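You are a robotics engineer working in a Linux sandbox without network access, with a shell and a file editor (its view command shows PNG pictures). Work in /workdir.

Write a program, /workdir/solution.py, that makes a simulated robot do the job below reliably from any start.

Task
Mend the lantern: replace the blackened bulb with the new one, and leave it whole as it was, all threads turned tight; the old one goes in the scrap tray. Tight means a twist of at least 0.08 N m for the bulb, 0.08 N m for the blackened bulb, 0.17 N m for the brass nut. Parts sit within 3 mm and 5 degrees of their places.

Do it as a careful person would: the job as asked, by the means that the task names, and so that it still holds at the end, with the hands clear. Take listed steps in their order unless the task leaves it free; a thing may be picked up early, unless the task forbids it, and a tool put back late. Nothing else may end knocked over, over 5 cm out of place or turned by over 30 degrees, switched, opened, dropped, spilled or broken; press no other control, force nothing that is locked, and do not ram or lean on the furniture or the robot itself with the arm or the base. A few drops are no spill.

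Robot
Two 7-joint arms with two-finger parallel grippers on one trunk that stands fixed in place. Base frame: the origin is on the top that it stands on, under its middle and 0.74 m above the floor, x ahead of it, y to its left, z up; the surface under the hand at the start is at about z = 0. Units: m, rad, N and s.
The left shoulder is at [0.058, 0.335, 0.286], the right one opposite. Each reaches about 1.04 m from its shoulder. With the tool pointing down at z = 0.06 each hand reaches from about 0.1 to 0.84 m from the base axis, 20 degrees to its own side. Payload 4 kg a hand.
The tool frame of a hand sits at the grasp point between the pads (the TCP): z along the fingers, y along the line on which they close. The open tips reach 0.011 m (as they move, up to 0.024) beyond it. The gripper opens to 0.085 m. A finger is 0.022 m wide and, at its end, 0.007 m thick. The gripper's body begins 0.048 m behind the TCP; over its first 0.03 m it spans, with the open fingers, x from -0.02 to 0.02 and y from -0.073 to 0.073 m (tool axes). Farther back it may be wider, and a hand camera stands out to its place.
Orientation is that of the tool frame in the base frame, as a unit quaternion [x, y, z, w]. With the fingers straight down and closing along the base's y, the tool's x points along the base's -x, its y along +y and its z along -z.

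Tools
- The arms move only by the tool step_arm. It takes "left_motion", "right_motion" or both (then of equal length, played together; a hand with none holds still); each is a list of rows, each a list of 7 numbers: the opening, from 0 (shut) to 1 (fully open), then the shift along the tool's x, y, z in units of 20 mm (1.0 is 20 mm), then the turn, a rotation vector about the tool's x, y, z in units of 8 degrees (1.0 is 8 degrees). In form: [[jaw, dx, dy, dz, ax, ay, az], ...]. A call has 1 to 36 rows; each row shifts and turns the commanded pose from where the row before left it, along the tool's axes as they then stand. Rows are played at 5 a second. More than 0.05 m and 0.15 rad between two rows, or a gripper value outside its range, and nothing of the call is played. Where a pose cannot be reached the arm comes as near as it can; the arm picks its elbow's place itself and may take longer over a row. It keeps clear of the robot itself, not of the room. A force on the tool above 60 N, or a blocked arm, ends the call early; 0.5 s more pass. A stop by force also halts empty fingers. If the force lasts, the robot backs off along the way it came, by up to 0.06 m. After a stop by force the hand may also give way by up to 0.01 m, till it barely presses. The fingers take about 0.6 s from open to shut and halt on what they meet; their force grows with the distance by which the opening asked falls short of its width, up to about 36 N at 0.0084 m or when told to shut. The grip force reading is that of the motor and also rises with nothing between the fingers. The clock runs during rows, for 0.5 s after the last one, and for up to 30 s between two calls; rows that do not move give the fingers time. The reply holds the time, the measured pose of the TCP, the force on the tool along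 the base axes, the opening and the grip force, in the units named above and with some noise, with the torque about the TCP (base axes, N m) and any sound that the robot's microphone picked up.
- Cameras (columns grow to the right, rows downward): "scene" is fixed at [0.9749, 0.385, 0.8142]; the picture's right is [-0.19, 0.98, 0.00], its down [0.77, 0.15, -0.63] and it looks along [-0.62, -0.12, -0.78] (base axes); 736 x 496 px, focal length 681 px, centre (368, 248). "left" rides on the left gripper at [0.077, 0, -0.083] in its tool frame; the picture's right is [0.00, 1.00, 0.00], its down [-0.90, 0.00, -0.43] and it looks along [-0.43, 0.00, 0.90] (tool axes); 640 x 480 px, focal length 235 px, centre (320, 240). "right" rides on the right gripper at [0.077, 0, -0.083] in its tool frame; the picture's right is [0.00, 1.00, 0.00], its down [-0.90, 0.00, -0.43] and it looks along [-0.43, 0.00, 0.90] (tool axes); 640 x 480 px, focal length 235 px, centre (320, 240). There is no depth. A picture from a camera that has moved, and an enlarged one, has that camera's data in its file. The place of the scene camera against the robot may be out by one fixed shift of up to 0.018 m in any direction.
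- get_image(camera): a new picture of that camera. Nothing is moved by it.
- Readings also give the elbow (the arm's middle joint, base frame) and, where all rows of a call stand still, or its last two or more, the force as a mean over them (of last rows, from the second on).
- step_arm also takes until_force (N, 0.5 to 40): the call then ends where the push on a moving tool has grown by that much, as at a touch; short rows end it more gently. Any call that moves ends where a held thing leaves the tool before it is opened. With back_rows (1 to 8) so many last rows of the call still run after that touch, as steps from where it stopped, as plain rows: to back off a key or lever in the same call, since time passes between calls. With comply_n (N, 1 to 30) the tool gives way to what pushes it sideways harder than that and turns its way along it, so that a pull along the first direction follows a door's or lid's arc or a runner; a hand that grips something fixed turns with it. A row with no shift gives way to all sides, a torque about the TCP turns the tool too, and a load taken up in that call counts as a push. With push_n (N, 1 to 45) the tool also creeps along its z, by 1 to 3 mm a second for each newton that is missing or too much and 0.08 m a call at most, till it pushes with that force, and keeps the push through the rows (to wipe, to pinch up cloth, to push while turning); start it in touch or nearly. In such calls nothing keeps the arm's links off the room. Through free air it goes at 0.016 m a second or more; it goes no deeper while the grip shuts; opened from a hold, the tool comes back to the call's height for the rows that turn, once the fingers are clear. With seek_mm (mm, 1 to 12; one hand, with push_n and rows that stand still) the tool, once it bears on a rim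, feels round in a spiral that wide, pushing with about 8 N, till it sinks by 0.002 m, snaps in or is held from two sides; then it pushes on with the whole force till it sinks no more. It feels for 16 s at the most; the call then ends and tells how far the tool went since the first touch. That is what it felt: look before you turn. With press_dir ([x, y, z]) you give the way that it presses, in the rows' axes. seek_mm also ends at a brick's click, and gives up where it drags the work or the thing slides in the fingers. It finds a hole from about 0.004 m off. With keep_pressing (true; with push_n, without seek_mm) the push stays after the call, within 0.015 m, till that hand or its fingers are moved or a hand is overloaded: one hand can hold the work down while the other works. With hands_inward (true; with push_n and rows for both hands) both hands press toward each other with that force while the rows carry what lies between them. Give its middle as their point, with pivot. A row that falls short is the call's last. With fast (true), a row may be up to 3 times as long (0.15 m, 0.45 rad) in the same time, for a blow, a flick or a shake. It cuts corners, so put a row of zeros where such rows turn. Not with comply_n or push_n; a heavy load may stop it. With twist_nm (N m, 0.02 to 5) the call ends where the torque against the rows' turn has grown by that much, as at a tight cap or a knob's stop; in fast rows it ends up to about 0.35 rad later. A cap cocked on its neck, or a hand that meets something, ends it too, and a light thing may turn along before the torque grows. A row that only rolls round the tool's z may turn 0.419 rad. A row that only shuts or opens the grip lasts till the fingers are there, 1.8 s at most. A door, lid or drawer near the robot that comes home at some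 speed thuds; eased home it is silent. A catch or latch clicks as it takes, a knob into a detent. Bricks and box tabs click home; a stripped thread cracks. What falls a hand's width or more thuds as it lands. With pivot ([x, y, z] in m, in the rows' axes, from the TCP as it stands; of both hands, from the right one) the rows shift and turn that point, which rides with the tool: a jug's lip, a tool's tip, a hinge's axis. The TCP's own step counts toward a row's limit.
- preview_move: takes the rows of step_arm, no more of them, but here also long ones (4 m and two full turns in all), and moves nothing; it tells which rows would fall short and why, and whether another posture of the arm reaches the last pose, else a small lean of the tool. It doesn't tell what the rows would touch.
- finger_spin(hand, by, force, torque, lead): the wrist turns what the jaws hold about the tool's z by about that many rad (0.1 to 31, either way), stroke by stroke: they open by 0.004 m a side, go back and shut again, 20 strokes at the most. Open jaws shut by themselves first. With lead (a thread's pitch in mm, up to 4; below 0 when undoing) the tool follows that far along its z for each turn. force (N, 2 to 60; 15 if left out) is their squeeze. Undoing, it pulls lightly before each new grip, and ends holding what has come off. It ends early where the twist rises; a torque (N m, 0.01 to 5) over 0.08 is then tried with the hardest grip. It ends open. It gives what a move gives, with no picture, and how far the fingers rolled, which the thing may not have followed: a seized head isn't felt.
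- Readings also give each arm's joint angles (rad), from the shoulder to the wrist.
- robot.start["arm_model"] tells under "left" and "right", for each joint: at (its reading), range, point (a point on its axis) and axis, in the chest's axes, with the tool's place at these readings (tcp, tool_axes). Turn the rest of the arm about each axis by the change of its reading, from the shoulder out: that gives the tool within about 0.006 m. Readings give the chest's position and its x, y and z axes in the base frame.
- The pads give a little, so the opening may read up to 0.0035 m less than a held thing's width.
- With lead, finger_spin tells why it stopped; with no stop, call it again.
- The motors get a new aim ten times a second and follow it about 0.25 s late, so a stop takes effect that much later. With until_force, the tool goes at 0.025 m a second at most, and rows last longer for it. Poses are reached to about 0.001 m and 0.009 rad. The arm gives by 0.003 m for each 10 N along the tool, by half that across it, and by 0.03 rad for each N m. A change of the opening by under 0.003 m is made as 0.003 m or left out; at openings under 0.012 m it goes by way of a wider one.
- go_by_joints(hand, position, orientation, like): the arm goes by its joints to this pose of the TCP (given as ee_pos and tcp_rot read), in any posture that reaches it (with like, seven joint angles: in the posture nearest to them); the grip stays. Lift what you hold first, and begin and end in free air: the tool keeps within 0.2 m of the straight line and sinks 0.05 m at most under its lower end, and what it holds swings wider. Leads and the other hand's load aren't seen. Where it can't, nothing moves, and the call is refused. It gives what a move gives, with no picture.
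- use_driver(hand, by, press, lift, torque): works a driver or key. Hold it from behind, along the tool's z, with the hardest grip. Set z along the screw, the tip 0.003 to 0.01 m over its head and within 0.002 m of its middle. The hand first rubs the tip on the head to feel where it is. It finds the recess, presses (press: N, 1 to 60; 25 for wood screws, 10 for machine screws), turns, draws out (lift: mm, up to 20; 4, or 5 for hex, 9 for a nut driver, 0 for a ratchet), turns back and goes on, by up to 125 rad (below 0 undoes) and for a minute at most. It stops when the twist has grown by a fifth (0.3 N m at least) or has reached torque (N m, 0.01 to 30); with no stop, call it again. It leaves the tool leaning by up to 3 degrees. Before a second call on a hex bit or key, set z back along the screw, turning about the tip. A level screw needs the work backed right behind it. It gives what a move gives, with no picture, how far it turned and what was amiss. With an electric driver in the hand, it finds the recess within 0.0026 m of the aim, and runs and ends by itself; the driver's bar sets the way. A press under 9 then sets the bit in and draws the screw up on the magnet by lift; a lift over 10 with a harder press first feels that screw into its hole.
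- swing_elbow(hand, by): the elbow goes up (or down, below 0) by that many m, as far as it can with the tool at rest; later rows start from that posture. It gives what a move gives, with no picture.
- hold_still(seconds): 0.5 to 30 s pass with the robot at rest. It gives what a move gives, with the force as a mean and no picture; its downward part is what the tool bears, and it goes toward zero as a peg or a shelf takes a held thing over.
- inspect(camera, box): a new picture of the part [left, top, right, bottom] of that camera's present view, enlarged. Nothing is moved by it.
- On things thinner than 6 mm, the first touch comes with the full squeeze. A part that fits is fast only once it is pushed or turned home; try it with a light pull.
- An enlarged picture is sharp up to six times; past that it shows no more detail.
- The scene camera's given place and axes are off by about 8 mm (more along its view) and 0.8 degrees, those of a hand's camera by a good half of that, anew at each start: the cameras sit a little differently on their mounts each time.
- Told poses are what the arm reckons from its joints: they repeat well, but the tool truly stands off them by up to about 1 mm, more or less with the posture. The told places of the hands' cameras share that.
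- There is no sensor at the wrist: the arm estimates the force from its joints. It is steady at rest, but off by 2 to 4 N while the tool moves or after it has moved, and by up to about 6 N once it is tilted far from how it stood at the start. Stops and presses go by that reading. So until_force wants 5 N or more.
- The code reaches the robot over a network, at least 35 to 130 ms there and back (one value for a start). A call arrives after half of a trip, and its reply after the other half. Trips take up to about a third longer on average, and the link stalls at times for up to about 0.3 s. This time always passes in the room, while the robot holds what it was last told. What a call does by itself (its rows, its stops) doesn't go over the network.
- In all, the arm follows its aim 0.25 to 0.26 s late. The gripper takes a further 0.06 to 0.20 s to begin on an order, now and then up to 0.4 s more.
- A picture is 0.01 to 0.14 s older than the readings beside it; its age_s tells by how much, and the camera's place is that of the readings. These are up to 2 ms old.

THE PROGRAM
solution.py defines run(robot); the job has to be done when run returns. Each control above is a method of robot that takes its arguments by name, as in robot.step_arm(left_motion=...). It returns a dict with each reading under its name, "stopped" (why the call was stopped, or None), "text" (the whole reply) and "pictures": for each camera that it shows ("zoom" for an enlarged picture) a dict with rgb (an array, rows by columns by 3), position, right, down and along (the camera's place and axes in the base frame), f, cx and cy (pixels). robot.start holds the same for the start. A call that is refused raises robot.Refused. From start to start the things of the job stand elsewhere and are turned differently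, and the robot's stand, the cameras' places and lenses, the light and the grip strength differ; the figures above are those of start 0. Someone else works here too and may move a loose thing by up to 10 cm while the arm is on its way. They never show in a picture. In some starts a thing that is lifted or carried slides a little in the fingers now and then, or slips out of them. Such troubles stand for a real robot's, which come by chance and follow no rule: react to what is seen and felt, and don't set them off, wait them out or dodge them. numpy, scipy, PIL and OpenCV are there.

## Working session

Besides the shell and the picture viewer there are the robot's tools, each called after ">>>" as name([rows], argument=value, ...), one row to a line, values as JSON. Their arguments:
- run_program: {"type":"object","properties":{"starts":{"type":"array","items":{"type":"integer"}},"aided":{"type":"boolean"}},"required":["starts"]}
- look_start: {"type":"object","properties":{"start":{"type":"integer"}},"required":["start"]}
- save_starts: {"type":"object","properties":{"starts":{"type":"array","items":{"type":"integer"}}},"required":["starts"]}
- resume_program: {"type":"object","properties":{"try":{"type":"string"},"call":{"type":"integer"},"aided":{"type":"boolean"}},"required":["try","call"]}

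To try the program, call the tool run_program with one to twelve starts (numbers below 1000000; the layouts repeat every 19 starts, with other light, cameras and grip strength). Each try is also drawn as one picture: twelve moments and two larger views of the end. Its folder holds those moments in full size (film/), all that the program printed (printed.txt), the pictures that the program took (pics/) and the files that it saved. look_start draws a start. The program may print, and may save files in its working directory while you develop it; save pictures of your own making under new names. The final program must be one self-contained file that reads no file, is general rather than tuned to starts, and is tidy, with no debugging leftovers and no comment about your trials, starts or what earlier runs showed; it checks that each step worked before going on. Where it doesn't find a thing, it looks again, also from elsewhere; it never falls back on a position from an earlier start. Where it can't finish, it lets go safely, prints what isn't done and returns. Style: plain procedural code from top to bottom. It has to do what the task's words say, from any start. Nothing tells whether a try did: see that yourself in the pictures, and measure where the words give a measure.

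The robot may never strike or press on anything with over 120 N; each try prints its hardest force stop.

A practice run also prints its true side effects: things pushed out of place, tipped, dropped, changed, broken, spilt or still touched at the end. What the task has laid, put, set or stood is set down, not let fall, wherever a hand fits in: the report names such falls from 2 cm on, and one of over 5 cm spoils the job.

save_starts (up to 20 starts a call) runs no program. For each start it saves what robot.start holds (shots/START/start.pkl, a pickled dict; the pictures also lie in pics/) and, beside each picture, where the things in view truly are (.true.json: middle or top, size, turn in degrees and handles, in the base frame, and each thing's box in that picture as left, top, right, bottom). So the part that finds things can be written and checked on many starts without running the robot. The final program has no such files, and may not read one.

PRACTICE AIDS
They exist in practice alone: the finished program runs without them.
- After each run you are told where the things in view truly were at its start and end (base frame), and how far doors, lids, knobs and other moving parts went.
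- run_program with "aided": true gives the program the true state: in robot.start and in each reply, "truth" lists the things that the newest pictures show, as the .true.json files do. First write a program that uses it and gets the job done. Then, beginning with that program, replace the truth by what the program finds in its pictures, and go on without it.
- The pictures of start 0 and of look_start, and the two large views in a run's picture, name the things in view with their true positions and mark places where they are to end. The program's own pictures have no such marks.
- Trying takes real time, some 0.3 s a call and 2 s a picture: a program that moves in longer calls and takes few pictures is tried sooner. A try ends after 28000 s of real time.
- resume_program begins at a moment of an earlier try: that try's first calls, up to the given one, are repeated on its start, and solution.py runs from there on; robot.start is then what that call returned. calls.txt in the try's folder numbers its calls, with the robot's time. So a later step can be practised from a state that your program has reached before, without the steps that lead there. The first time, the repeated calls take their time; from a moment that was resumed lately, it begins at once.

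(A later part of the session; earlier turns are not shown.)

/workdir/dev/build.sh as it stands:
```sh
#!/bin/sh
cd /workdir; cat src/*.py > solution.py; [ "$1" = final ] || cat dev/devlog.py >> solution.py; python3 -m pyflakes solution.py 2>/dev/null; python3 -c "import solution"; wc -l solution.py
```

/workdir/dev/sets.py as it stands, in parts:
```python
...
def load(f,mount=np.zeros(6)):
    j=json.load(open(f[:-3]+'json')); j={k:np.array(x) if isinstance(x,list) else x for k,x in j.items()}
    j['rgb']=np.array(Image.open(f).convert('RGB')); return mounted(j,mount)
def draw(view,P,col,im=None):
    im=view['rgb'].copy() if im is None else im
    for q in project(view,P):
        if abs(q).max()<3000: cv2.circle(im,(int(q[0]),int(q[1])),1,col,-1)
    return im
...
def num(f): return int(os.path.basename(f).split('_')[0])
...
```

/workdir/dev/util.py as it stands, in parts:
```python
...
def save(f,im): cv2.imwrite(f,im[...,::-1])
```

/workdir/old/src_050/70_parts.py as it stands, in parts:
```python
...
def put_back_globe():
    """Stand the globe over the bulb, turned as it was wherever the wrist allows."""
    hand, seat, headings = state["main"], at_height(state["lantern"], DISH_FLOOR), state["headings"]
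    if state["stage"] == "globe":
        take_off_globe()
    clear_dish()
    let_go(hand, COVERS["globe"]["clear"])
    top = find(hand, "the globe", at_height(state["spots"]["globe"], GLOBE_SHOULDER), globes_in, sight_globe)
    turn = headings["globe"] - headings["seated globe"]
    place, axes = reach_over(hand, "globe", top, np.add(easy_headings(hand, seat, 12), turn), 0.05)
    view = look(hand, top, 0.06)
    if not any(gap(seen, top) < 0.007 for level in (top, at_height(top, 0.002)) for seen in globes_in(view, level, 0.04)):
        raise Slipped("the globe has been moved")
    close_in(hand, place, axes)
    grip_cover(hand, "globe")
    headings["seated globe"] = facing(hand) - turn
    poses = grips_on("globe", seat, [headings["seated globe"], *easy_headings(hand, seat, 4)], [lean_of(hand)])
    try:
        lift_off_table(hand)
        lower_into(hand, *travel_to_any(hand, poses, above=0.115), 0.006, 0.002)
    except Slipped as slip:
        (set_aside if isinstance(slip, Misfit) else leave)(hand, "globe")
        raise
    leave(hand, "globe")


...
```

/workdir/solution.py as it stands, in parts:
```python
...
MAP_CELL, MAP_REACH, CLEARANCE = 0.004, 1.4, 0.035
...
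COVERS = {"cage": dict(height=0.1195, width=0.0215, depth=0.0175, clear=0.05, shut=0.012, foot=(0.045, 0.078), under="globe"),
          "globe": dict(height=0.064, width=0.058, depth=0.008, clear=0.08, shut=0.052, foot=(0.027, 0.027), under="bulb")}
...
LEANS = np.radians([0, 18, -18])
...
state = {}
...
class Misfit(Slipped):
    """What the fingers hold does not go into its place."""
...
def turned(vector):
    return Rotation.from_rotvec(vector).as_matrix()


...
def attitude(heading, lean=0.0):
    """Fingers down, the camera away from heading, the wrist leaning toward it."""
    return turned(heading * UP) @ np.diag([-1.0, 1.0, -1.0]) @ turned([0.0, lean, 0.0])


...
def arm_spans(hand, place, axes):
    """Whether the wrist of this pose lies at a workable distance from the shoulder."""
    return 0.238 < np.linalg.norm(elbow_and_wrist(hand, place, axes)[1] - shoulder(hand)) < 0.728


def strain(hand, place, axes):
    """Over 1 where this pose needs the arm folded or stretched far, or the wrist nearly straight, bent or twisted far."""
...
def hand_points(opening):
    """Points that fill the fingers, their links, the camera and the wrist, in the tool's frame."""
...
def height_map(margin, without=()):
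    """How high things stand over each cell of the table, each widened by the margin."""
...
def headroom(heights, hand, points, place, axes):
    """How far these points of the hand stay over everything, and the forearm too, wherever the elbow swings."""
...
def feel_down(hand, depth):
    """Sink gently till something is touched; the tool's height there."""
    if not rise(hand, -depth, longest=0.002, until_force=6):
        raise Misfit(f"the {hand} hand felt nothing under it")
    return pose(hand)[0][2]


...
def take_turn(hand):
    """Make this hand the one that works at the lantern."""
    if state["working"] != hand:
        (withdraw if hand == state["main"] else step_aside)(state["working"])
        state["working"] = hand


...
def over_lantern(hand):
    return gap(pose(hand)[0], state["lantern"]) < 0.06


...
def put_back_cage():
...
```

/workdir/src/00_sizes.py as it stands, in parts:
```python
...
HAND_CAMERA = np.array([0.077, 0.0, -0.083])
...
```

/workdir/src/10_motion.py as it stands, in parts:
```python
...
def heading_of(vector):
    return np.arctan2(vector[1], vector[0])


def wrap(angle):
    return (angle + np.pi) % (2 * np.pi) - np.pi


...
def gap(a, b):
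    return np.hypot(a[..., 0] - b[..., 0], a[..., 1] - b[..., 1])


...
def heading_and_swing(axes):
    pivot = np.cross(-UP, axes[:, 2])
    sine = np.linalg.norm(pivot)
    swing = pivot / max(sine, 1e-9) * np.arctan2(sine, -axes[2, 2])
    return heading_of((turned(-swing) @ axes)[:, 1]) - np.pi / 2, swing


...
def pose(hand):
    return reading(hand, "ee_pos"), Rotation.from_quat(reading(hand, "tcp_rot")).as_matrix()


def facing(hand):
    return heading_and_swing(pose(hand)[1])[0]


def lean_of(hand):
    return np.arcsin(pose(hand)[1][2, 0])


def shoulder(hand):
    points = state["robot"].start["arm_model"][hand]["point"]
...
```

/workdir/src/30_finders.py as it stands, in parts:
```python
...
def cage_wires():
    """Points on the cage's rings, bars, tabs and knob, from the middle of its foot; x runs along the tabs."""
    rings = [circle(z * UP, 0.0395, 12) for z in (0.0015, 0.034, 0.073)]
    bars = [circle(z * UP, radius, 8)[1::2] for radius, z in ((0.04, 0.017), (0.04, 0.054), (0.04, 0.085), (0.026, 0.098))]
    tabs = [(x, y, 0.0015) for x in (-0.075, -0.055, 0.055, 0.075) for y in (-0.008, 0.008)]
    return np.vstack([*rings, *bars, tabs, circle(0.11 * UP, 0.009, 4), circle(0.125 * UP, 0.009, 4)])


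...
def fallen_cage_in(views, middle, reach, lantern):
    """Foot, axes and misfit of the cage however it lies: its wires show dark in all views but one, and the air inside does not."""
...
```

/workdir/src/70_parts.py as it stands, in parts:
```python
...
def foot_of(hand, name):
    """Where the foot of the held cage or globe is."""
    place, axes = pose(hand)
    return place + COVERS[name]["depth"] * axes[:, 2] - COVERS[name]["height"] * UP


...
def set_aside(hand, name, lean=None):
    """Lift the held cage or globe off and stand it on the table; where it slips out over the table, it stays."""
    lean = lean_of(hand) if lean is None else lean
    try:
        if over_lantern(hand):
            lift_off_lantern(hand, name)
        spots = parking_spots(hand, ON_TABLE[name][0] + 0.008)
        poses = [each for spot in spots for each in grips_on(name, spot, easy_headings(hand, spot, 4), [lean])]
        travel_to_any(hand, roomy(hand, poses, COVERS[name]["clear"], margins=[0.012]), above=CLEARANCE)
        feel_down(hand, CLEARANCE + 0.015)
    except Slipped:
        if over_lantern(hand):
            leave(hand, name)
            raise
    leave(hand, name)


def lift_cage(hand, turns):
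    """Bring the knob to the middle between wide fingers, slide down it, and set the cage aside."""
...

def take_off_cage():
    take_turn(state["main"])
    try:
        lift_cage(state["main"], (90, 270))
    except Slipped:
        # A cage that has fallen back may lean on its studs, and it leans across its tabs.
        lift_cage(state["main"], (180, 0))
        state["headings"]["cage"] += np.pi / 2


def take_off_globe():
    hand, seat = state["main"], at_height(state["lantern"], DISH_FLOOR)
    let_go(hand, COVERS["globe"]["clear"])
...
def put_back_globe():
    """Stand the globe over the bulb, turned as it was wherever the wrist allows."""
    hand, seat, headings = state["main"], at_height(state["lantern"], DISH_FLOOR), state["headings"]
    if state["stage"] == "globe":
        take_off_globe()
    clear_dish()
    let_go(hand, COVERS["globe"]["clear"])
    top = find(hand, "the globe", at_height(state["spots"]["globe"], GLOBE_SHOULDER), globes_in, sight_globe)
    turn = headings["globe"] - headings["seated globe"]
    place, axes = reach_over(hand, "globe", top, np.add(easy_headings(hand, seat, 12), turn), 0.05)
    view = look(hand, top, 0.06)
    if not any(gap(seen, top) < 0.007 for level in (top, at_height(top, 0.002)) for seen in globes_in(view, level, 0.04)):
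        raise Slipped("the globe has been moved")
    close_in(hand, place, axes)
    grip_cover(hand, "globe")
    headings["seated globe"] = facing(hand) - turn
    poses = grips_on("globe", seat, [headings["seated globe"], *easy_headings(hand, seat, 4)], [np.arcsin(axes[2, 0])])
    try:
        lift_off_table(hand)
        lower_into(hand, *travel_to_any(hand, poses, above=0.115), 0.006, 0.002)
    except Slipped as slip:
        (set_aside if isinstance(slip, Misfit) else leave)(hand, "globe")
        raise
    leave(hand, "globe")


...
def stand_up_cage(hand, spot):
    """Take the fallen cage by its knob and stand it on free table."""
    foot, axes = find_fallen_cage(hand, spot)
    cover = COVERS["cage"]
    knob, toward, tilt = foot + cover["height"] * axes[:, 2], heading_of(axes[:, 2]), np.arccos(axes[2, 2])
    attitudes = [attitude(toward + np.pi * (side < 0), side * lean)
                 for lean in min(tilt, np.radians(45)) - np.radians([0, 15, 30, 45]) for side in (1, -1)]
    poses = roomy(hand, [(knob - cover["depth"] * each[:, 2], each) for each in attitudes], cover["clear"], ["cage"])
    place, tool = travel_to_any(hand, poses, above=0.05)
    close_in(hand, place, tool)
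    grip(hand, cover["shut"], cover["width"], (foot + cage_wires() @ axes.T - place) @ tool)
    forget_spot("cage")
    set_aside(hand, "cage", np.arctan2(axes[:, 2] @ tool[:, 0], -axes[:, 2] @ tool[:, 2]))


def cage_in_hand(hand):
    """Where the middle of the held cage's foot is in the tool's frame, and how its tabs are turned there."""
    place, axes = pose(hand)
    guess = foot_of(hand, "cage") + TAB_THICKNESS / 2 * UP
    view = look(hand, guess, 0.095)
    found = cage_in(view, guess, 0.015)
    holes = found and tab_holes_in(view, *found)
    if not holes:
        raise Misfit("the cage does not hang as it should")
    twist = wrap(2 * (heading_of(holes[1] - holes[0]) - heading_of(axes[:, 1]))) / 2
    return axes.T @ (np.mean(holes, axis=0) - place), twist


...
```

```bash
cd /workdir && python3 - <<'E'
import glob,re,numpy as np,collections
n=collections.Counter(); flips=[]
for f in sorted(glob.glob('/workdir/runs/0[2-5]*/log.txt')):
    L=open(f).read().split('\n'); run=f.split('/')[3]
    for l in L:
        if re.match(r'\d+ feel_down<set_aside',l):
            m=re.search(r'\{(cage|globe) \[\s*\S+\s+\S+\s+(\d+)\]',l)
            if m:
                n[m.group(1)]+=1
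                if int(m.group(2))>{'cage':67,'globe':50}[m.group(1)]: print(run,l[:190])
        if re.match(r'\d+ lay_in_tray',l) and 'force' in l: print('TRAY',run,l[:170])
        if re.match(r'\d+ lay_in_tray',l): n['tray lines']+=1
    t=re.findall(r'\{cage \[\s*(\S+)\s+(\S+)\s+120\] y(-?\d+) t0',open(f).read())
    if t and '## put_back_nut' in open(f).read():
        n['seated']+=1
        if abs(abs(int(t[-1][2]))-45)>10: flips.append((run,t[-1]))
print(n,flips)
E
python3 - <<'E'
import sys; sys.path.insert(0,'/workdir/dev')
from sets import *
C=np.column_stack([[0,1,0],[-0.9,0,-0.43],[-0.43,0,0.9]]).astype(float); C/=np.linalg.norm(C,axis=0)
for f in sorted(glob.glob('/workdir/runs/052_start209/pics/*.png'),key=num):
    if 380<num(f)<480:
        v=load(f); R=v['axes']@C.T; p=v['place']-R@HAND_CAMERA
        print(os.path.basename(f),p.round(3),np.degrees(wrap(heading_and_swing(R)[0])).round())
E
```

```text
TRAY 022_start38 206 lay_in_tray<scrap_old_bulb l t543 563.0 515.5 58.6 y75 l48 F[ 0 -2  3] M0.11 w32.0/22 e-28 !row 10 (left hand): force {old [569 540  36] y146 t49 hand[ 0.   0.6 33.9]
TRAY 022_start39 246 lay_in_tray<scrap_old_bulb r t636 450.7 -516.0 59.0 y-165 l48 F[0 1 1] M0.13 w31.9/43 e-1 !row 10 (right hand): force {old [ 428 -521   36] y157 t48 hand[ 1.8 -0.8 32
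TRAY 022_start41 234 lay_in_tray<scrap_old_bulb r t605 535.6 -527.0 59.9 y-150 l48 F[2 0 2] M-0.07 w31.9/19 e-26 !row 10 (right hand): force {old [ 514 -539   37] y172 t49 hand[ 0.4 -0.2 
TRAY 022_start49 242 lay_in_tray<scrap_old_bulb r t636 448.6 -520.8 57.9 y30 l48 F[-1 -2  0] M0.39 w32.1/41 e8 !row 10 (right hand): force {old [ 469 -509   37] y100 t48 hand[-0.2  0.2 31
TRAY 022_start51 234 lay_in_tray<scrap_old_bulb r t596 479.9 -529.5 58.0 y-180 l48 F[0 0 1] M0.18 w31.9/23 e-27 !row 11 (right hand): force {old [ 456 -530   37] y142 t48 hand[-0.5  0.6 3
TRAY 022_start55 238 lay_in_tray<scrap_old_bulb r t590 524.5 -464.6 62.3 y30 l48 F[0 0 1] M0.12 w32.1/19 e-0 !row 10 (right hand): force {old [ 549 -451   37] y-7 t46 hand[ 0.4 -0.4 37.7]
TRAY 026_start42 241 lay_in_tray<scrap_old_bulb r t612 451.6 -523.3 58.7 y30 l48 F[-1  1 -3] M-0.13 w32.0/22 e5 !row 10 (right hand): force {old [ 472 -511   36] y-8 t48 hand[ 1.1  0.5 32
TRAY 026_start45 235 lay_in_tray<scrap_old_bulb r t604 512.0 -562.0 57.9 y30 l48 F[-1  0 -4] M0.16 w31.9/20 e-41 !row 11 (right hand): force {old [ 532 -550   37] y-7 t48 hand[-0.   0.5 3
TRAY 026_start46 250 lay_in_tray<scrap_old_bulb r t623 510.2 -467.1 58.1 y30 l48 F[2 4 3] M0.09 w32.0/25 e-49 !row 11 (right hand): force {old [ 531 -456   37] y-7 t48 hand[-0.2 -0.8 31.6
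TRAY 026_start53 236 lay_in_tray<scrap_old_bulb r t624 433.1 -480.6 58.7 y45 l49 F[-1  0  1] M-0.13 w31.9/38 e1 !row 11 (right hand): force {old [ 450 -464   37] y116 t47 hand[ 0.6 -0.1 3
TRAY 026_start57 210 lay_in_tray<scrap_old_bulb l t583 563.2 515.3 61.5 y75 l48 F[0 0 1] M-0.16 w32.0/25 e-25 !row 10 (left hand): force {old [569 539  37] y144 t45 hand[ 2.   0.5 34.5]}
TRAY 026_start58 242 lay_in_tray<scrap_old_bulb r t607 452.0 -514.6 58.3 y-165 l48 F[0 2 2] M0.39 w32.0/20 e-2 !row 11 (right hand): force {old [ 428 -522   36] y157 t49 hand[-0.1  0.8 33
TRAY 026_start70 242 lay_in_tray<scrap_old_bulb r t598 482.3 -530.6 59.8 y-180 l48 F[-1  1  2] M0.12 w32.1/21 e-25 !row 11 (right hand): force {old [ 455 -531   36] y143 t49 hand[-0.6  0.
TRAY 029_start45 229 lay_in_tray<scrap_old_bulb r t581 512.3 -561.9 58.3 y30 l48 F[-1 -1 -4] M0.34 w31.9/21 e-40 !row 11 (right hand): force {old [ 532 -550   37] y-8 t47 hand[ 0.4  0.6 3
TRAY 029_start64 240 lay_in_tray<scrap_old_bulb r t644 511.6 -561.3 60.9 y30 l48 F[0 1 1] M0.31 w31.9/37 e-3 !row 10 (right hand): force {old [ 534 -548   37] y-7 t47 hand[ 0.3  0.4 35.4]
TRAY 029_start65 235 lay_in_tray<scrap_old_bulb r t618 531.5 -454.3 58.8 y-150 l48 F[3 0 0] M-0.27 w31.8/25 e3 !row 11 (right hand): force {old [ 511 -467   36] y154 t48 hand[ 0.8  0.8 33
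TRAY 029_start69 255 lay_in_tray<scrap_old_bulb r t638 479.4 -506.5 59.2 y-180 l48 F[-1  0  1] M-0.22 w32.0/27 e6 !row 11 (right hand): force {old [ 453 -507   36] y141 t50 hand[-0.2  0.4
TRAY 029_start70 247 lay_in_tray<scrap_old_bulb r t625 481.8 -529.6 60.8 y180 l48 F[-1  3  1] M0.37 w32.1/21 e-1 !row 11 (right hand): force {old [ 454 -530   36] y142 t49 hand[-0.2  0.4 
TRAY 029_start76 208 lay_in_tray<scrap_old_bulb l t551 563.2 516.5 60.5 y75 l48 F[-1 -1  2] M-0.01 w32.0/22 e-25 !row 10 (left hand): force {old [570 543  36] y146 t49 hand[-0.   0.1 36.7
TRAY 030_start39 235 lay_in_tray<scrap_old_bulb r t625 450.4 -515.8 61.2 y-165 l48 F[0 0 0] M0.01 w31.9/43 e-2 !row 11 (right hand): force {old [ 425 -522   36] y158 t48 hand[ 1.2 -0.6 36
TRAY 030_start59 242 lay_in_tray<scrap_old_bulb r t574 484.0 -615.7 59.0 y45 l48 F[0 0 3] M-0.11 w32.0/21 e4 !row 11 (right hand): force {old [ 501 -599   36] y6 t48 hand[ 1.  -0.3 33.1]}
TRAY 030_start60 243 lay_in_tray<scrap_old_bulb r t620 520.8 -520.4 59.7 y-75 l48 F[-2 -1  1] M0.35 w31.9/26 e5 !row 10 (right hand): force {old [ 528 -546   37] y-4 t48 hand[-0.8  0.2 35
TRAY 030_start62 245 lay_in_tray<scrap_old_bulb r t602 538.3 -552.6 61.1 y-150 l48 F[ 2 -2 -1] M-0.34 w32.0/22 e-0 !row 10 (right hand): force {old [ 515 -565   37] y172 t48 hand[ 0.  -0.
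TRAY 030_start69 245 lay_in_tray<scrap_old_bulb r t602 479.4 -506.9 61.9 y180 l48 F[-1  0  1] M-0.04 w31.7/27 e-34 !row 10 (right hand): force {old [ 449 -507   37] y72 t51 hand[-1.7  0.3
TRAY 030_start72 235 lay_in_tray<scrap_old_bulb r t612 436.1 -482.0 57.7 y60 l48 F[ 2 -1  3] M0.35 w32.1/27 e-30 !row 11 (right hand): force {old [ 448 -462   37] y22 t47 hand[-0.3 -0.4 3
TRAY 030_start74 241 lay_in_tray<scrap_old_bulb r t604 540.5 -469.2 63.3 y120 l48 F[0 0 0] M0.06 w31.7/21 e7 !row 11 (right hand): force {old [ 526 -444   37] y82 t49 hand[ 0.1 -0.  39.2]
TRAY 031_start77 230 lay_in_tray<scrap_old_bulb r t606 451.2 -514.8 57.9 y-165 l48 F[ 1 -1  2] M-0.16 w31.9/21 e-8 !row 10 (right hand): force {old [ 428 -522   36] y158 t49 hand[ 0.2  0.
TRAY 031_start79 242 lay_in_tray<scrap_old_bulb r t629 520.2 -522.0 58.3 y-75 l48 F[-1  1  2] M0.02 w32.0/20 e7 !row 10 (right hand): force {old [ 527 -546   37] y-113 t48 hand[-0.9  0.3 
TRAY 031_start81 243 lay_in_tray<scrap_old_bulb r t592 537.5 -552.0 59.8 y-150 l48 F[-1  1  3] M0.40 w31.9/35 e-10 !row 10 (right hand): force {old [ 515 -565   37] y173 t48 hand[-0.3 -0.
TRAY 031_start84 237 lay_in_tray<scrap_old_bulb r t611 531.3 -455.8 60.6 y-150 l48 F[-2  0  1] M0.28 w32.0/23 e-28 !row 11 (right hand): force {old [ 510 -468   37] y172 t49 hand[ 1.1  0.
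TRAY 031_start87 233 lay_in_tray<scrap_old_bulb r t572 448.3 -522.4 58.3 y30 l48 F[-1  2  0] M-0.23 w32.0/25 e-9 !row 11 (right hand): force {old [ 470 -507   36] y-8 t49 hand[-0.9  2.3 3
TRAY 031_start95 202 lay_in_tray<scrap_old_bulb l t517 564.2 514.9 58.9 y75 l48 F[2 0 3] M0.46 w32.0/25 e-24 !row 11 (left hand): force {old [570 539  37] y144 t48 hand[-0.4  0.5 33.1]}
TRAY 032_start114 216 lay_in_tray<scrap_old_bulb l t591 564.0 516.5 57.9 y75 l48 F[1 0 0] M0.06 w31.8/26 e-28 !row 11 (left hand): force {old [570 540  36] y145 t49 hand[ 0.2  0.4 32.7]}
TRAY 032_start85 241 lay_in_tray<scrap_old_bulb r t602 506.3 -562.8 60.8 y30 l48 F[ 2 -3 -4] M0.35 w32.0/28 e6 !row 11 (right hand): force {old [ 530 -549   36] y-9 t49 hand[ 0.4  0.1 37.
TRAY 032_start90 237 lay_in_tray<scrap_old_bulb r t613 551.6 -485.4 58.9 y-135 l48 F[-2 -1  1] M0.05 w31.9/22 e-31 !row 10 (right hand): force {old [ 533 -503   37] y-173 t48 hand[-0.9 -0
TRAY 032_start91 236 lay_in_tray<scrap_old_bulb r t595 436.1 -481.6 58.7 y60 l48 F[1 3 2] M-0.04 w32.0/22 e-30 !row 10 (right hand): force {old [ 448 -461   37] y23 t47 hand[ 0.3 -0.1 32.
TRAY 032_start96 236 lay_in_tray<scrap_old_bulb r t598 452.6 -516.5 57.6 y-165 l48 F[ 0 -1  2] M0.14 w32.0/23 e4 !row 11 (right hand): force {old [ 428 -523   36] y157 t49 hand[-1.  -0.  
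TRAY 032_start99 240 lay_in_tray<scrap_old_bulb r t605 452.0 -524.4 58.0 y30 l48 F[ 1 -1 -1] M0.32 w32.0/21 e-1 !row 11 (right hand): force {old [ 472 -513   36] y-8 t48 hand[ 0.8 -0.2 31
TRAY 033_start6 239 lay_in_tray<scrap_old_bulb l t607 521.8 448.3 57.7 y120 l48 F[-1  0  3] M0.21 w32.3/27 e-5 !row 10 (left hand): force {old [510 469  37] y0 t48 hand[-0.7 -0.2 31.6]}
045_start161 622 feel_down<set_aside<stand_up_cage r t1284 548.1 -784.8 139.3 y-132 l48 F[-2 -2 -4] M-0.13 w21.5/40 e-26 !row 18 (right hand): force {cage [ 563 -769   71] y112 t10 hand[-35.8   0.7  62.1
TRAY 046_start164 270 lay_in_tray<scrap_old_bulb r t643 478.9 -510.3 58.1 y165 l48 F[-2 -1  1] M-0.20 w32.5/37 e5 !row 10 (right hand): force {old [ 457 -505   36] y-63 t48 hand[ 1.4  0.4 
TRAY 046_start166 271 lay_in_tray<scrap_old_bulb r t649 552.2 -489.1 57.4 y-150 l48 F[ 1 -1  3] M-0.11 w32.0/21 e4 !row 10 (right hand): force {old [ 531 -501   36] y-10 t48 hand[-0.3 -0.1
TRAY 046_start167 268 lay_in_tray<scrap_old_bulb r t658 433.1 -480.7 57.3 y45 l48 F[0 0 1] M0.13 w32.4/26 e6 !row 11 (right hand): force {old [ 450 -464   36] y177 t49 hand[-0.1 -0.2 31.9]
TRAY 046_start174 266 lay_in_tray<scrap_old_bulb r t642 537.2 -526.3 58.0 y-150 l48 F[-3  0  1] M0.20 w32.3/44 e4 !row 11 (right hand): force {old [ 516 -539   36] y-17 t48 hand[-0.3  0.3 
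TRAY 050_start176 289 lay_in_tray<scrap_old_bulb r t690 537.7 -553.7 57.2 y-150 l48 F[-2  1  4] M0.14 w32.3/28 e6 !row 11 (right hand): force {old [ 517 -565   36] y-18 t49 hand[ 0.1 -0.6 
TRAY 050_start177 241 lay_in_tray<scrap_old_bulb l t573 519.4 447.8 58.0 y120 l48 F[0 1 1] M0.18 w32.0/20 e-3 !row 11 (left hand): force {old [508 467  36] y-2 t49 hand[ 1.4  0.4 31.3]}
TRAY 050_start180 275 lay_in_tray<scrap_old_bulb r t682 505.6 -560.5 58.9 y15 l48 F[-2 -3  1] M0.27 w32.6/42 e-2 !row 11 (right hand): force {old [ 528 -553   36] y146 t48 hand[ 1.4  1.3 3
TRAY 050_start181 283 lay_in_tray<scrap_old_bulb r t649 523.0 -562.5 57.9 y-150 l48 F[-1  2  2] M0.43 w32.5/28 e6 !row 11 (right hand): force {old [ 503 -574   36] y-16 t48 hand[ 0.8  0.1 
051_start188 217 feel_down<set_aside<lift_cage r t472 462.3 -752.9 153.1 y134 l0 F[-1 -1 -2] M0.14 w22.0/38 e-16 !row 11 (right hand): force {cage [ 462 -753   80] y-136 t0 hand[-0.1 -0.  73.1]}
TRAY 051_start188 286 lay_in_tray<scrap_old_bulb r t678 540.9 -469.1 57.9 y120 l48 F[3 0 3] M0.32 w32.4/28 e5 !row 11 (right hand): force {old [ 530 -449   36] y-107 t49 hand[ 0.9 -0.7 31.
TRAY 051_start189 270 lay_in_tray<scrap_old_bulb r t634 436.7 -527.2 58.0 y30 l48 F[2 1 2] M0.54 w32.5/34 e6 !row 10 (right hand): force {old [ 457 -516   36] y164 t48 hand[ 1.  -0.5 31.9]
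TRAY 051_start193 266 lay_in_tray<scrap_old_bulb r t620 520.9 -521.1 57.9 y-75 l48 F[ 1 -1  2] M0.03 w32.5/20 e17 !row 11 (right hand): force {old [ 527 -544   36] y57 t48 hand[ 0.4 -0.1 3
Counter({'tray lines': 234, 'cage': 161, 'globe': 128, 'seated': 118}) [('030_start69', ('247', '-388', '135')), ('034_start133', ('389', '247', '-135'))]
395_zoom.png [0.313 0.267 0.239] 166.0
399_zoom.png [0.12  0.116 0.158] 105.0
403_zoom.png [0.141 0.04  0.121] 105.0
421_zoom.png [0.313 0.268 0.239] 166.0
426_zoom.png [0.719 0.417 0.175] -83.0
435_zoom.png [0.719 0.416 0.164] -83.0
450_zoom.png [0.399 0.327 0.109] 63.0
455_zoom.png [0.435 0.3   0.099] 87.0
460_zoom.png [0.436 0.3   0.095] 87.0
470_zoom.png [0.435 0.299 0.093] 87.0
478_zoom.png [0.435 0.3   0.093] 87.0
```

```bash
cd /workdir && cat dev/probe_head.py; python3 - <<'E'
import sys; sys.path.insert(0,'/workdir/dev')
from sets import *
views=[load(f'runs/052_start207/pics/{n}_right.png') for n in (546,549,552,555)]
L=np.array([0.2475,-0.3889,0])
foot,axes,mis=fallen_cage_in(views,np.array([0.33,-0.53,0]),0.2,L)
knob=foot+0.1195*axes[:,2]
print(foot,axes,mis,'knob',knob,gap(knob,L),'foot gap',gap(foot,L))
print('axis heading',np.degrees(heading_of(axes[:,2])),'radial at knob',np.degrees(heading_of(knob-L)))
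im=draw(views[1],foot+cage_wires()@axes.T,(255,0,255))
Image.fromarray(im[40:300,180:460]).resize((840,780)).save('/tmp/a.png')
E
```

```text
def restore(robot, path):
    keep = _pickle.load(open("/workdir/runs/" + path, "rb"))
    start = keep.pop("start"); state.update(keep)
    class R:
        def __getattr__(s, k): return getattr(robot, k)
    state["robot"] = R(); state["robot"].start = start
    state["now"] = {**start, **dict(robot.start)}
[ 0.3706 -0.5333  0.0451] [[-0.1012  0.0627 -0.9929]
 [ 0.9782 -0.1755 -0.1108]
 [-0.1812 -0.9825 -0.0436]] 0.0003624027715742213 knob [ 0.252  -0.5466  0.0398] 0.15772495332413117 foot gap 0.1897965010672297
axis heading -173.6325315797484 radial at knob -88.36566102682472
```

View /tmp/a.png

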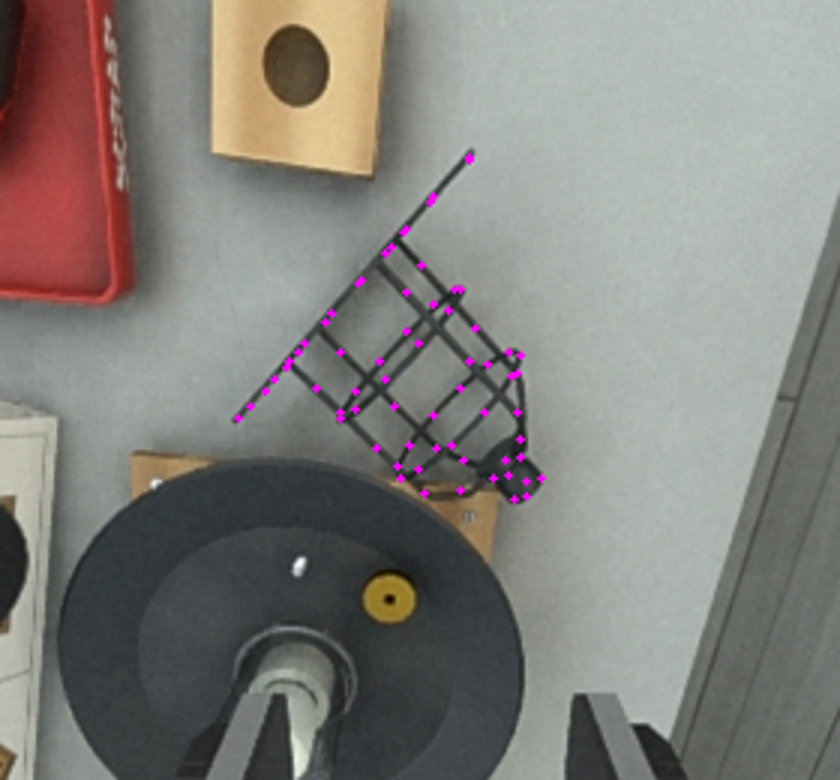

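```bash
cd /workdir && ls runs/051_start188/*.pkl | tail -4; python3 - <<'E'
import sys; sys.path.insert(0,'/workdir/dev')
from sets import *
import solution as S
keep=pickle.load(open(glob.glob('runs/051_start188/state_*put_back_cage.pkl')[0],'rb'))
start=keep.pop('start'); S.state.update(keep)
class R: pass
R.start=start; S.state['robot']=R; S.state['now']=dict(start)
foot=np.array([0.3706,-0.5333,0.0451]); axes=np.array([[-0.1012,0.0627,-0.9929],[0.9782,-0.1755,-0.1108],[-0.1812,-0.9825,-0.0436]])
cover=COVERS['cage']; hand='right'
knob, toward, tilt = foot + cover["height"] * axes[:, 2], heading_of(axes[:, 2]), np.arccos(axes[2, 2])
pts=hand_points(0.05)
H=[height_map(m,['cage']) for m in (0.02,0.01,0.004,0.0)]
for lean in (45,30,15,0):
  for roll in (0,15,-15,30,-30):
    for side in (1,-1):
        A=turned(np.radians(roll)*axes[:,2])@attitude(toward+np.pi*(side<0),side*np.radians(lean)); p=knob-cover['depth']*A[:,2]
        hr=[round(headroom(h,hand,pts,p,A)*1000) for h in H]
        if hr[-1]>-8: print(lean,roll,side,hr,arm_spans(hand,p,A),round(strain(hand,p,A),2))
E
```

```text
runs/051_start188/state_355_put_back_globe.pkl
runs/051_start188/state_383_put_back_cage.pkl
runs/051_start188/state_418_put_back_nut.pkl
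runs/051_start188/state_505_put_back_nut.pkl
45 -30 1 [-24, -24, -20, 15] True 1.31
45 -30 -1 [-24, -24, -20, 15] True 0.71
30 -30 1 [-23, -19, -19, 16] True 1.13
30 -30 -1 [-23, -19, -19, 16] True 0.68
15 -30 1 [-21, -17, -17, 19] True 0.93
15 -30 -1 [-21, -17, -17, 19] True 0.81
0 -30 1 [-18, -14, -14, 21] True 0.76
0 -30 -1 [-18, -14, -14, 21] True 0.99
```

```bash
cd /workdir && for r in 034_start133 030_start69; do echo == $r; awk '/## take_off_cage/,/## take_off_globe/' runs/$r/log.txt | grep "grip_cover\|feel_down\|no reach" | cut -c1-170; awk '/## put_back_cage/,/## put_back_nut/' runs/$r/log.txt | grep "reach_over\|grip_cover\|no reach\|leave\|RAISE" | cut -c1-330; done
```

```text
== 034_start133
165 set_opening<grip<grip_cover l t386 387.9 246.9 193.0 y135 l0 F[-3  1  1] M0.07 w22.0/33 e4 {cage [388 247 120] y45 t0 hand[-0.1 -0.1 73. ]}
177 set_opening<grip<grip_cover l t400 388.2 247.0 193.0 y-136 l0 F[-3  0  1] M-0.08 w22.0/33 e1
190 set_opening<grip<grip_cover l t416 388.0 247.0 197.2 y135 l0 F[-2  2  1] M0.03 w12.0/0 e4 {globe [388 249 103] y45 t0 hand[-1.2 -1.3 94.2]} {cage [381 255 128] y45 t1
199 set_opening<grip<grip_cover l t427 388.4 246.1 193.1 y-135 l0 F[-1  1  1] M0.07 w22.0/31 e1 {cage [390 247 120] y45 t0 hand[ 1.4  0.5 73.1]}
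212 set_opening<grip<grip_cover l t442 389.5 247.5 196.8 y135 l1 F[0 0 8] M-0.12 w12.0/1 e3 {globe [388 248 103] y45 t0 hand[-1.9  1.5 93.8]} {cage [382 255 128] y45 t11 
221 set_opening<grip<grip_cover l t454 388.0 247.5 194.0 y-136 l0 F[-1  1  2] M-0.06 w21.7/30 e-0 {cage [388 247 120] y45 t0 hand[-0.2  0.4 74. ]}
234 set_opening<grip<grip_cover l t470 389.6 247.6 197.1 y135 l0 F[-2  2 10] M-0.14 w12.0/3 e3 {globe [390 246 103] y45 t1 hand[ 0.7  1.1 94.1]} {cage [397 240 128] y45 t
243 set_opening<grip<grip_cover l t480 387.9 246.8 193.5 y-135 l0 F[-1  1  2] M0.09 w22.0/33 e-1 {cage [389 247 120] y46 t0 hand[ 0.8  0.6 73.5]}
256 set_opening<grip<grip_cover l t497 387.9 247.1 197.6 y135 l0 F[-4  2  7] M-0.14 w7.6/1 e2 {globe [390 246 103] y45 t1 hand[ 2.3 -0.5 94.6]} {cage [397 239 128] y45 t1
265 set_opening<grip<grip_cover l t507 387.7 247.3 192.7 y-135 l0 F[-1  0  0] M-0.01 w22.0/33 e-1 {cage [389 248 120] y45 t0 hand[ 1.5  0.5 72.7]}
271 feel_down<set_aside<set_aside l t520 725.5 408.9 136.5 y-173 l0 F[-1  0  1] M-0.02 w22.0/33 e-1 !row 22 (left hand): force {cage [727 409  64] y7 t0 hand[ 1.5  0.1 72
449 try_travel<travel_to_any<reach_over l t941 725.2 407.9 181.7 y-84 l0 F[-1  1 -1] M-0.09 w50.0/0 e-9 q[-0.1  1.   0.2  0.6 -0.2  1.5 -1.5]
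450 try_travel<travel_to_any<reach_over l t942 726.5 408.5 175.6 y-83 l0 F[-2  0  2] M0.05 w50.0/0 e-9 q[-0.1  1.   0.2  0.6 -0.2  1.5 -1.5]
453 try_travel<travel_to_any<reach_over l t943 725.8 408.3 183.7 y-83 l0 F[-2  0  0] M-0.12 w50.0/0 e-9 q[-0.1  1.   0.2  0.6 -0.2  1.5 -1.5]
454 try_travel<travel_to_any<reach_over l t944 725.8 408.1 183.5 y-83 l0 F[-2  1  0] M-0.16 w50.0/0 e-9 q[-0.1  1.   0.2  0.6 -0.2  1.5 -1.5]
455 try_travel<travel_to_any<reach_over l t945 724.6 407.5 166.9 y-83 l0 F[-2  2  1] M-0.10 w50.0/0 e-9 q[-0.   1.   0.2  0.7 -0.2  1.5 -1.5]
458 set_opening<grip<grip_cover l t948 725.3 408.2 136.6 y-83 l0 F[-1 -1  0] M0.05 w22.0/32 e-10 {cage [726 408  64] y7 t0 hand[-0.4  0.8 72.6]}
483 set_opening<let_go<leave l t986 388.5 246.0 193.5 y135 l0 F[-1  0  0] M-0.01 w49.6/0 e5 {cage [389 247 120] y-135 t0 hand[-0.6 -0.9 73.5]}
484 leave<put_back_cage l t986 388.2 246.3 244.3 y135 l0 F[-1  0  0] M-0.16 w49.6/0 e4
== 030_start69
199 set_opening<grip<grip_cover r t437 246.9 -388.6 193.1 y-135 l0 F[0 0 2] M0.03 w22.1/38 e7
206 feel_down<set_aside<take_off_cage r t451 494.7 -737.6 137.1 y137 l0 F[0 0 3] M0.06 w22.1/38 e-17 !row 21 (right hand): force {cage [ 494 -738   64] y-133 t0 hand[ 0.1
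328 try_travel<travel_to_any<reach_over r t801 498.4 -742.9 186.1 y137 l18 F[-2  0  1] M-0.07 w50.5/0 e12 q[-0.7  1.2  0.3  0.3 -0.3  2.   0.1]
329 try_travel<travel_to_any<reach_over r t802 498.4 -741.0 173.3 y137 l18 F[-1  0  2] M-0.05 w50.5/0 e13 q[-0.7  1.1  0.3  0.4 -0.3  1.9  0.1]
332 try_travel<travel_to_any<reach_over r t803 498.2 -740.5 185.9 y137 l18 F[-1  0  0] M-0.17 w50.5/0 e12 q[-0.7  1.1  0.3  0.4 -0.3  2.   0.1]
333 try_travel<travel_to_any<reach_over r t804 498.2 -741.3 186.0 y137 l18 F[-1  0  1] M-0.15 w50.5/0 e12 q[-0.7  1.1  0.3  0.4 -0.3  2.   0.1]
334 try_travel<travel_to_any<reach_over r t805 498.1 -741.1 165.5 y137 l18 F[-1 -1  2] M-0.08 w50.5/0 e13 q[-0.7  1.1  0.3  0.5 -0.3  1.9  0.1]
337 set_opening<grip<grip_cover r t809 498.8 -741.0 135.2 y137 l18 F[-1  0  3] M-0.06 w22.1/39 e13 {cage [ 495 -738   64] y-133 t0 hand[17.8  0.3 69.1]}
350 set_opening<let_go<leave r t829 243.9 -391.9 190.9 y45 l18 F[ 0 -1  2] M0.20 w50.5/0 e-8
351 leave<put_back_cage r t830 243.4 -392.3 240.9 y45 l18 F[-1 -1  1] M-0.02 w50.5/0 e-13
```

```bash
cd /workdir && python3 - <<'E'
import sys; sys.path.insert(0,'dev'); from ed import *
fn('10_motion.py','lean_of','''
def lean_of(hand):
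    """Which of the usual leans the hand has."""
    return LEANS[np.argmin(np.abs(LEANS - np.arcsin(pose(hand)[1][2, 0])))]
''')
sub('70_parts.py','[np.arcsin(axes[2, 0])])','[lean_of(hand)])')
sub('70_parts.py','''        feel_down(hand, CLEARANCE + 0.015)
    except Slipped:
        if over_lantern(hand):
            leave''','''        feel_down(hand, CLEARANCE + 0.015)
        if foot_of(hand, name)[2] > 0.004:
            # The thing has slid down in the fingers, or the arm's force reading has feigned the touch.
            feel_down(hand, foot_of(hand, name)[2] + 0.015)
    except Slipped:
        if over_lantern(hand):
            leave''')
fn('70_parts.py','take_off_cage','''
def take_off_cage():
    hand = state["main"]
    take_turn(hand)
    try:
        lift_cage(hand, (90, 270))
    except Slipped:
        # A cage that has fallen back may lean on its studs, and it leans across its tabs.
        quarter_turn = wrap(facing(hand) - state["outward"] - np.pi)
        lift_cage(hand, (180, 0))
        state["headings"]["cage"] += quarter_turn
''')
sub('70_parts.py','''    attitudes = [attitude(toward + np.pi * (side < 0), side * lean)
                 for lean in min(tilt, np.radians(45)) - np.radians([0, 15, 30, 45]) for side in (1, -1)]
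''','''    attitudes = [turned(roll * axes[:, 2]) @ attitude(toward + np.pi * (side < 0), side * lean)
                 for lean in min(tilt, np.radians(45)) - np.radians([0, 15, 30, 45])
                 for roll in np.radians([0, 20, -20, 40, -40]) for side in (1, -1)]
''')
sub('70_parts.py','''    if not holes:
        raise Misfit("the cage does not hang as it should")
''','''    if not holes or np.mean(holes, axis=0)[2] < guess[2] - 0.0035:
        raise Misfit("the cage has slid or swung in the fingers")
''')
E
dev/build.sh final; python3 - <<'E'
import sys; sys.path.insert(0,'/workdir/dev')
from sets import *
import solution as S
keep=pickle.load(open(glob.glob('runs/051_start188/state_*put_back_cage.pkl')[0],'rb'))
start=keep.pop('start'); S.state.update(keep)
class R: pass
R.start=start; S.state['robot']=R; S.state['now']=dict(start)
foot=np.array([0.3706,-0.5333,0.0451]); axes=np.array([[-0.1012,0.0627,-0.9929],[0.9782,-0.1755,-0.1108],[-0.1812,-0.9825,-0.0436]])
cover=COVERS['cage']; hand='right'
knob, toward, tilt = foot + cover["height"] * axes[:, 2], heading_of(axes[:, 2]), np.arccos(axes[2, 2])
pts=hand_points(0.05)
H=[height_map(m,['cage']) for m in (0.02,0.01,0.004,0.0)]
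for lean in (45,30,15,0):
  for roll in (0,20,-20,40,-40):
    for side in (1,-1):
        A=turned(np.radians(roll)*axes[:,2])@attitude(toward+np.pi*(side<0),side*np.radians(lean)); p=knob-cover['depth']*A[:,2]
        hr=[round(headroom(h,hand,pts,p,A)*1000) for h in H]
        if hr[-1]>-8: print(lean,roll,side,hr,arm_spans(hand,p,A),round(strain(hand,p,A),2))
E
grep -h "= cage_in_hand" runs/04[6-9]*/log.txt runs/05[01]*/log.txt | tr -d '[](),' | awk '{print $5}' | sort -n | tr '\n' ' '
```

```text
1751 solution.py
45 -40 1 [-20, -14, -14, 11] True 1.19
45 -40 -1 [-20, -14, -14, 11] True 0.65
30 -40 1 [-18, -13, -13, 13] True 1.05
30 -40 -1 [-18, -13, -13, 13] True 0.7
15 -40 1 [-16, -11, 14, 14] True 0.9
15 -40 -1 [-16, -11, 14, 14] True 0.84
0 -40 1 [-14, -9, 16, 16] True 0.78
0 -40 -1 [-14, -9, 16, 16] True 0.97
0.1332 0.134 0.1341 0.1342 0.1342 0.1344 0.1344 0.1346 0.1347 0.1347 0.1348 0.1349 0.1349 0.135 0.135 0.1351 0.1351 0.1351 0.1352 0.1352 0.1352 0.1352 0.1352 0.1353 0.1353 0.1353 0.1353 0.1354 0.1355 0.1356 0.1356 0.1356 0.1357 0.1357 0.1358 0.1358 0.1358 0.1358 0.1359 0.1359 0.136 0.136 0.1362 0.1364 0.1365 0.1366 0.1386 0.1407 
```

```bash
cd /workdir; ls; cat dev/build.sh; wc -l src/*.py solution.py; ls old | tail -5; ls runs | tail -15
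```

```text
dev
old
pics
runs
shots
solution.py
src
start0
#!/bin/sh
cd /workdir; cat src/*.py > solution.py; [ "$1" = final ] || cat dev/devlog.py >> solution.py; python3 -m pyflakes solution.py 2>/dev/null; python3 -c "import solution"; wc -l solution.py
    63 src/00_sizes.py
   302 src/10_motion.py
   121 src/20_pictures.py
   229 src/30_finders.py
   291 src/50_common.py
   282 src/60_nuts.py
   424 src/70_parts.py
    39 src/90_run.py
  1751 solution.py
  3502 total
src_041
src_046
src_050
src_051
src_a
051_start193
051_start194
051_start196
052_start197
052_start198
052_start199
052_start200
052_start201
052_start202
052_start203
052_start204
052_start205
052_start206
052_start207
052_start209
```

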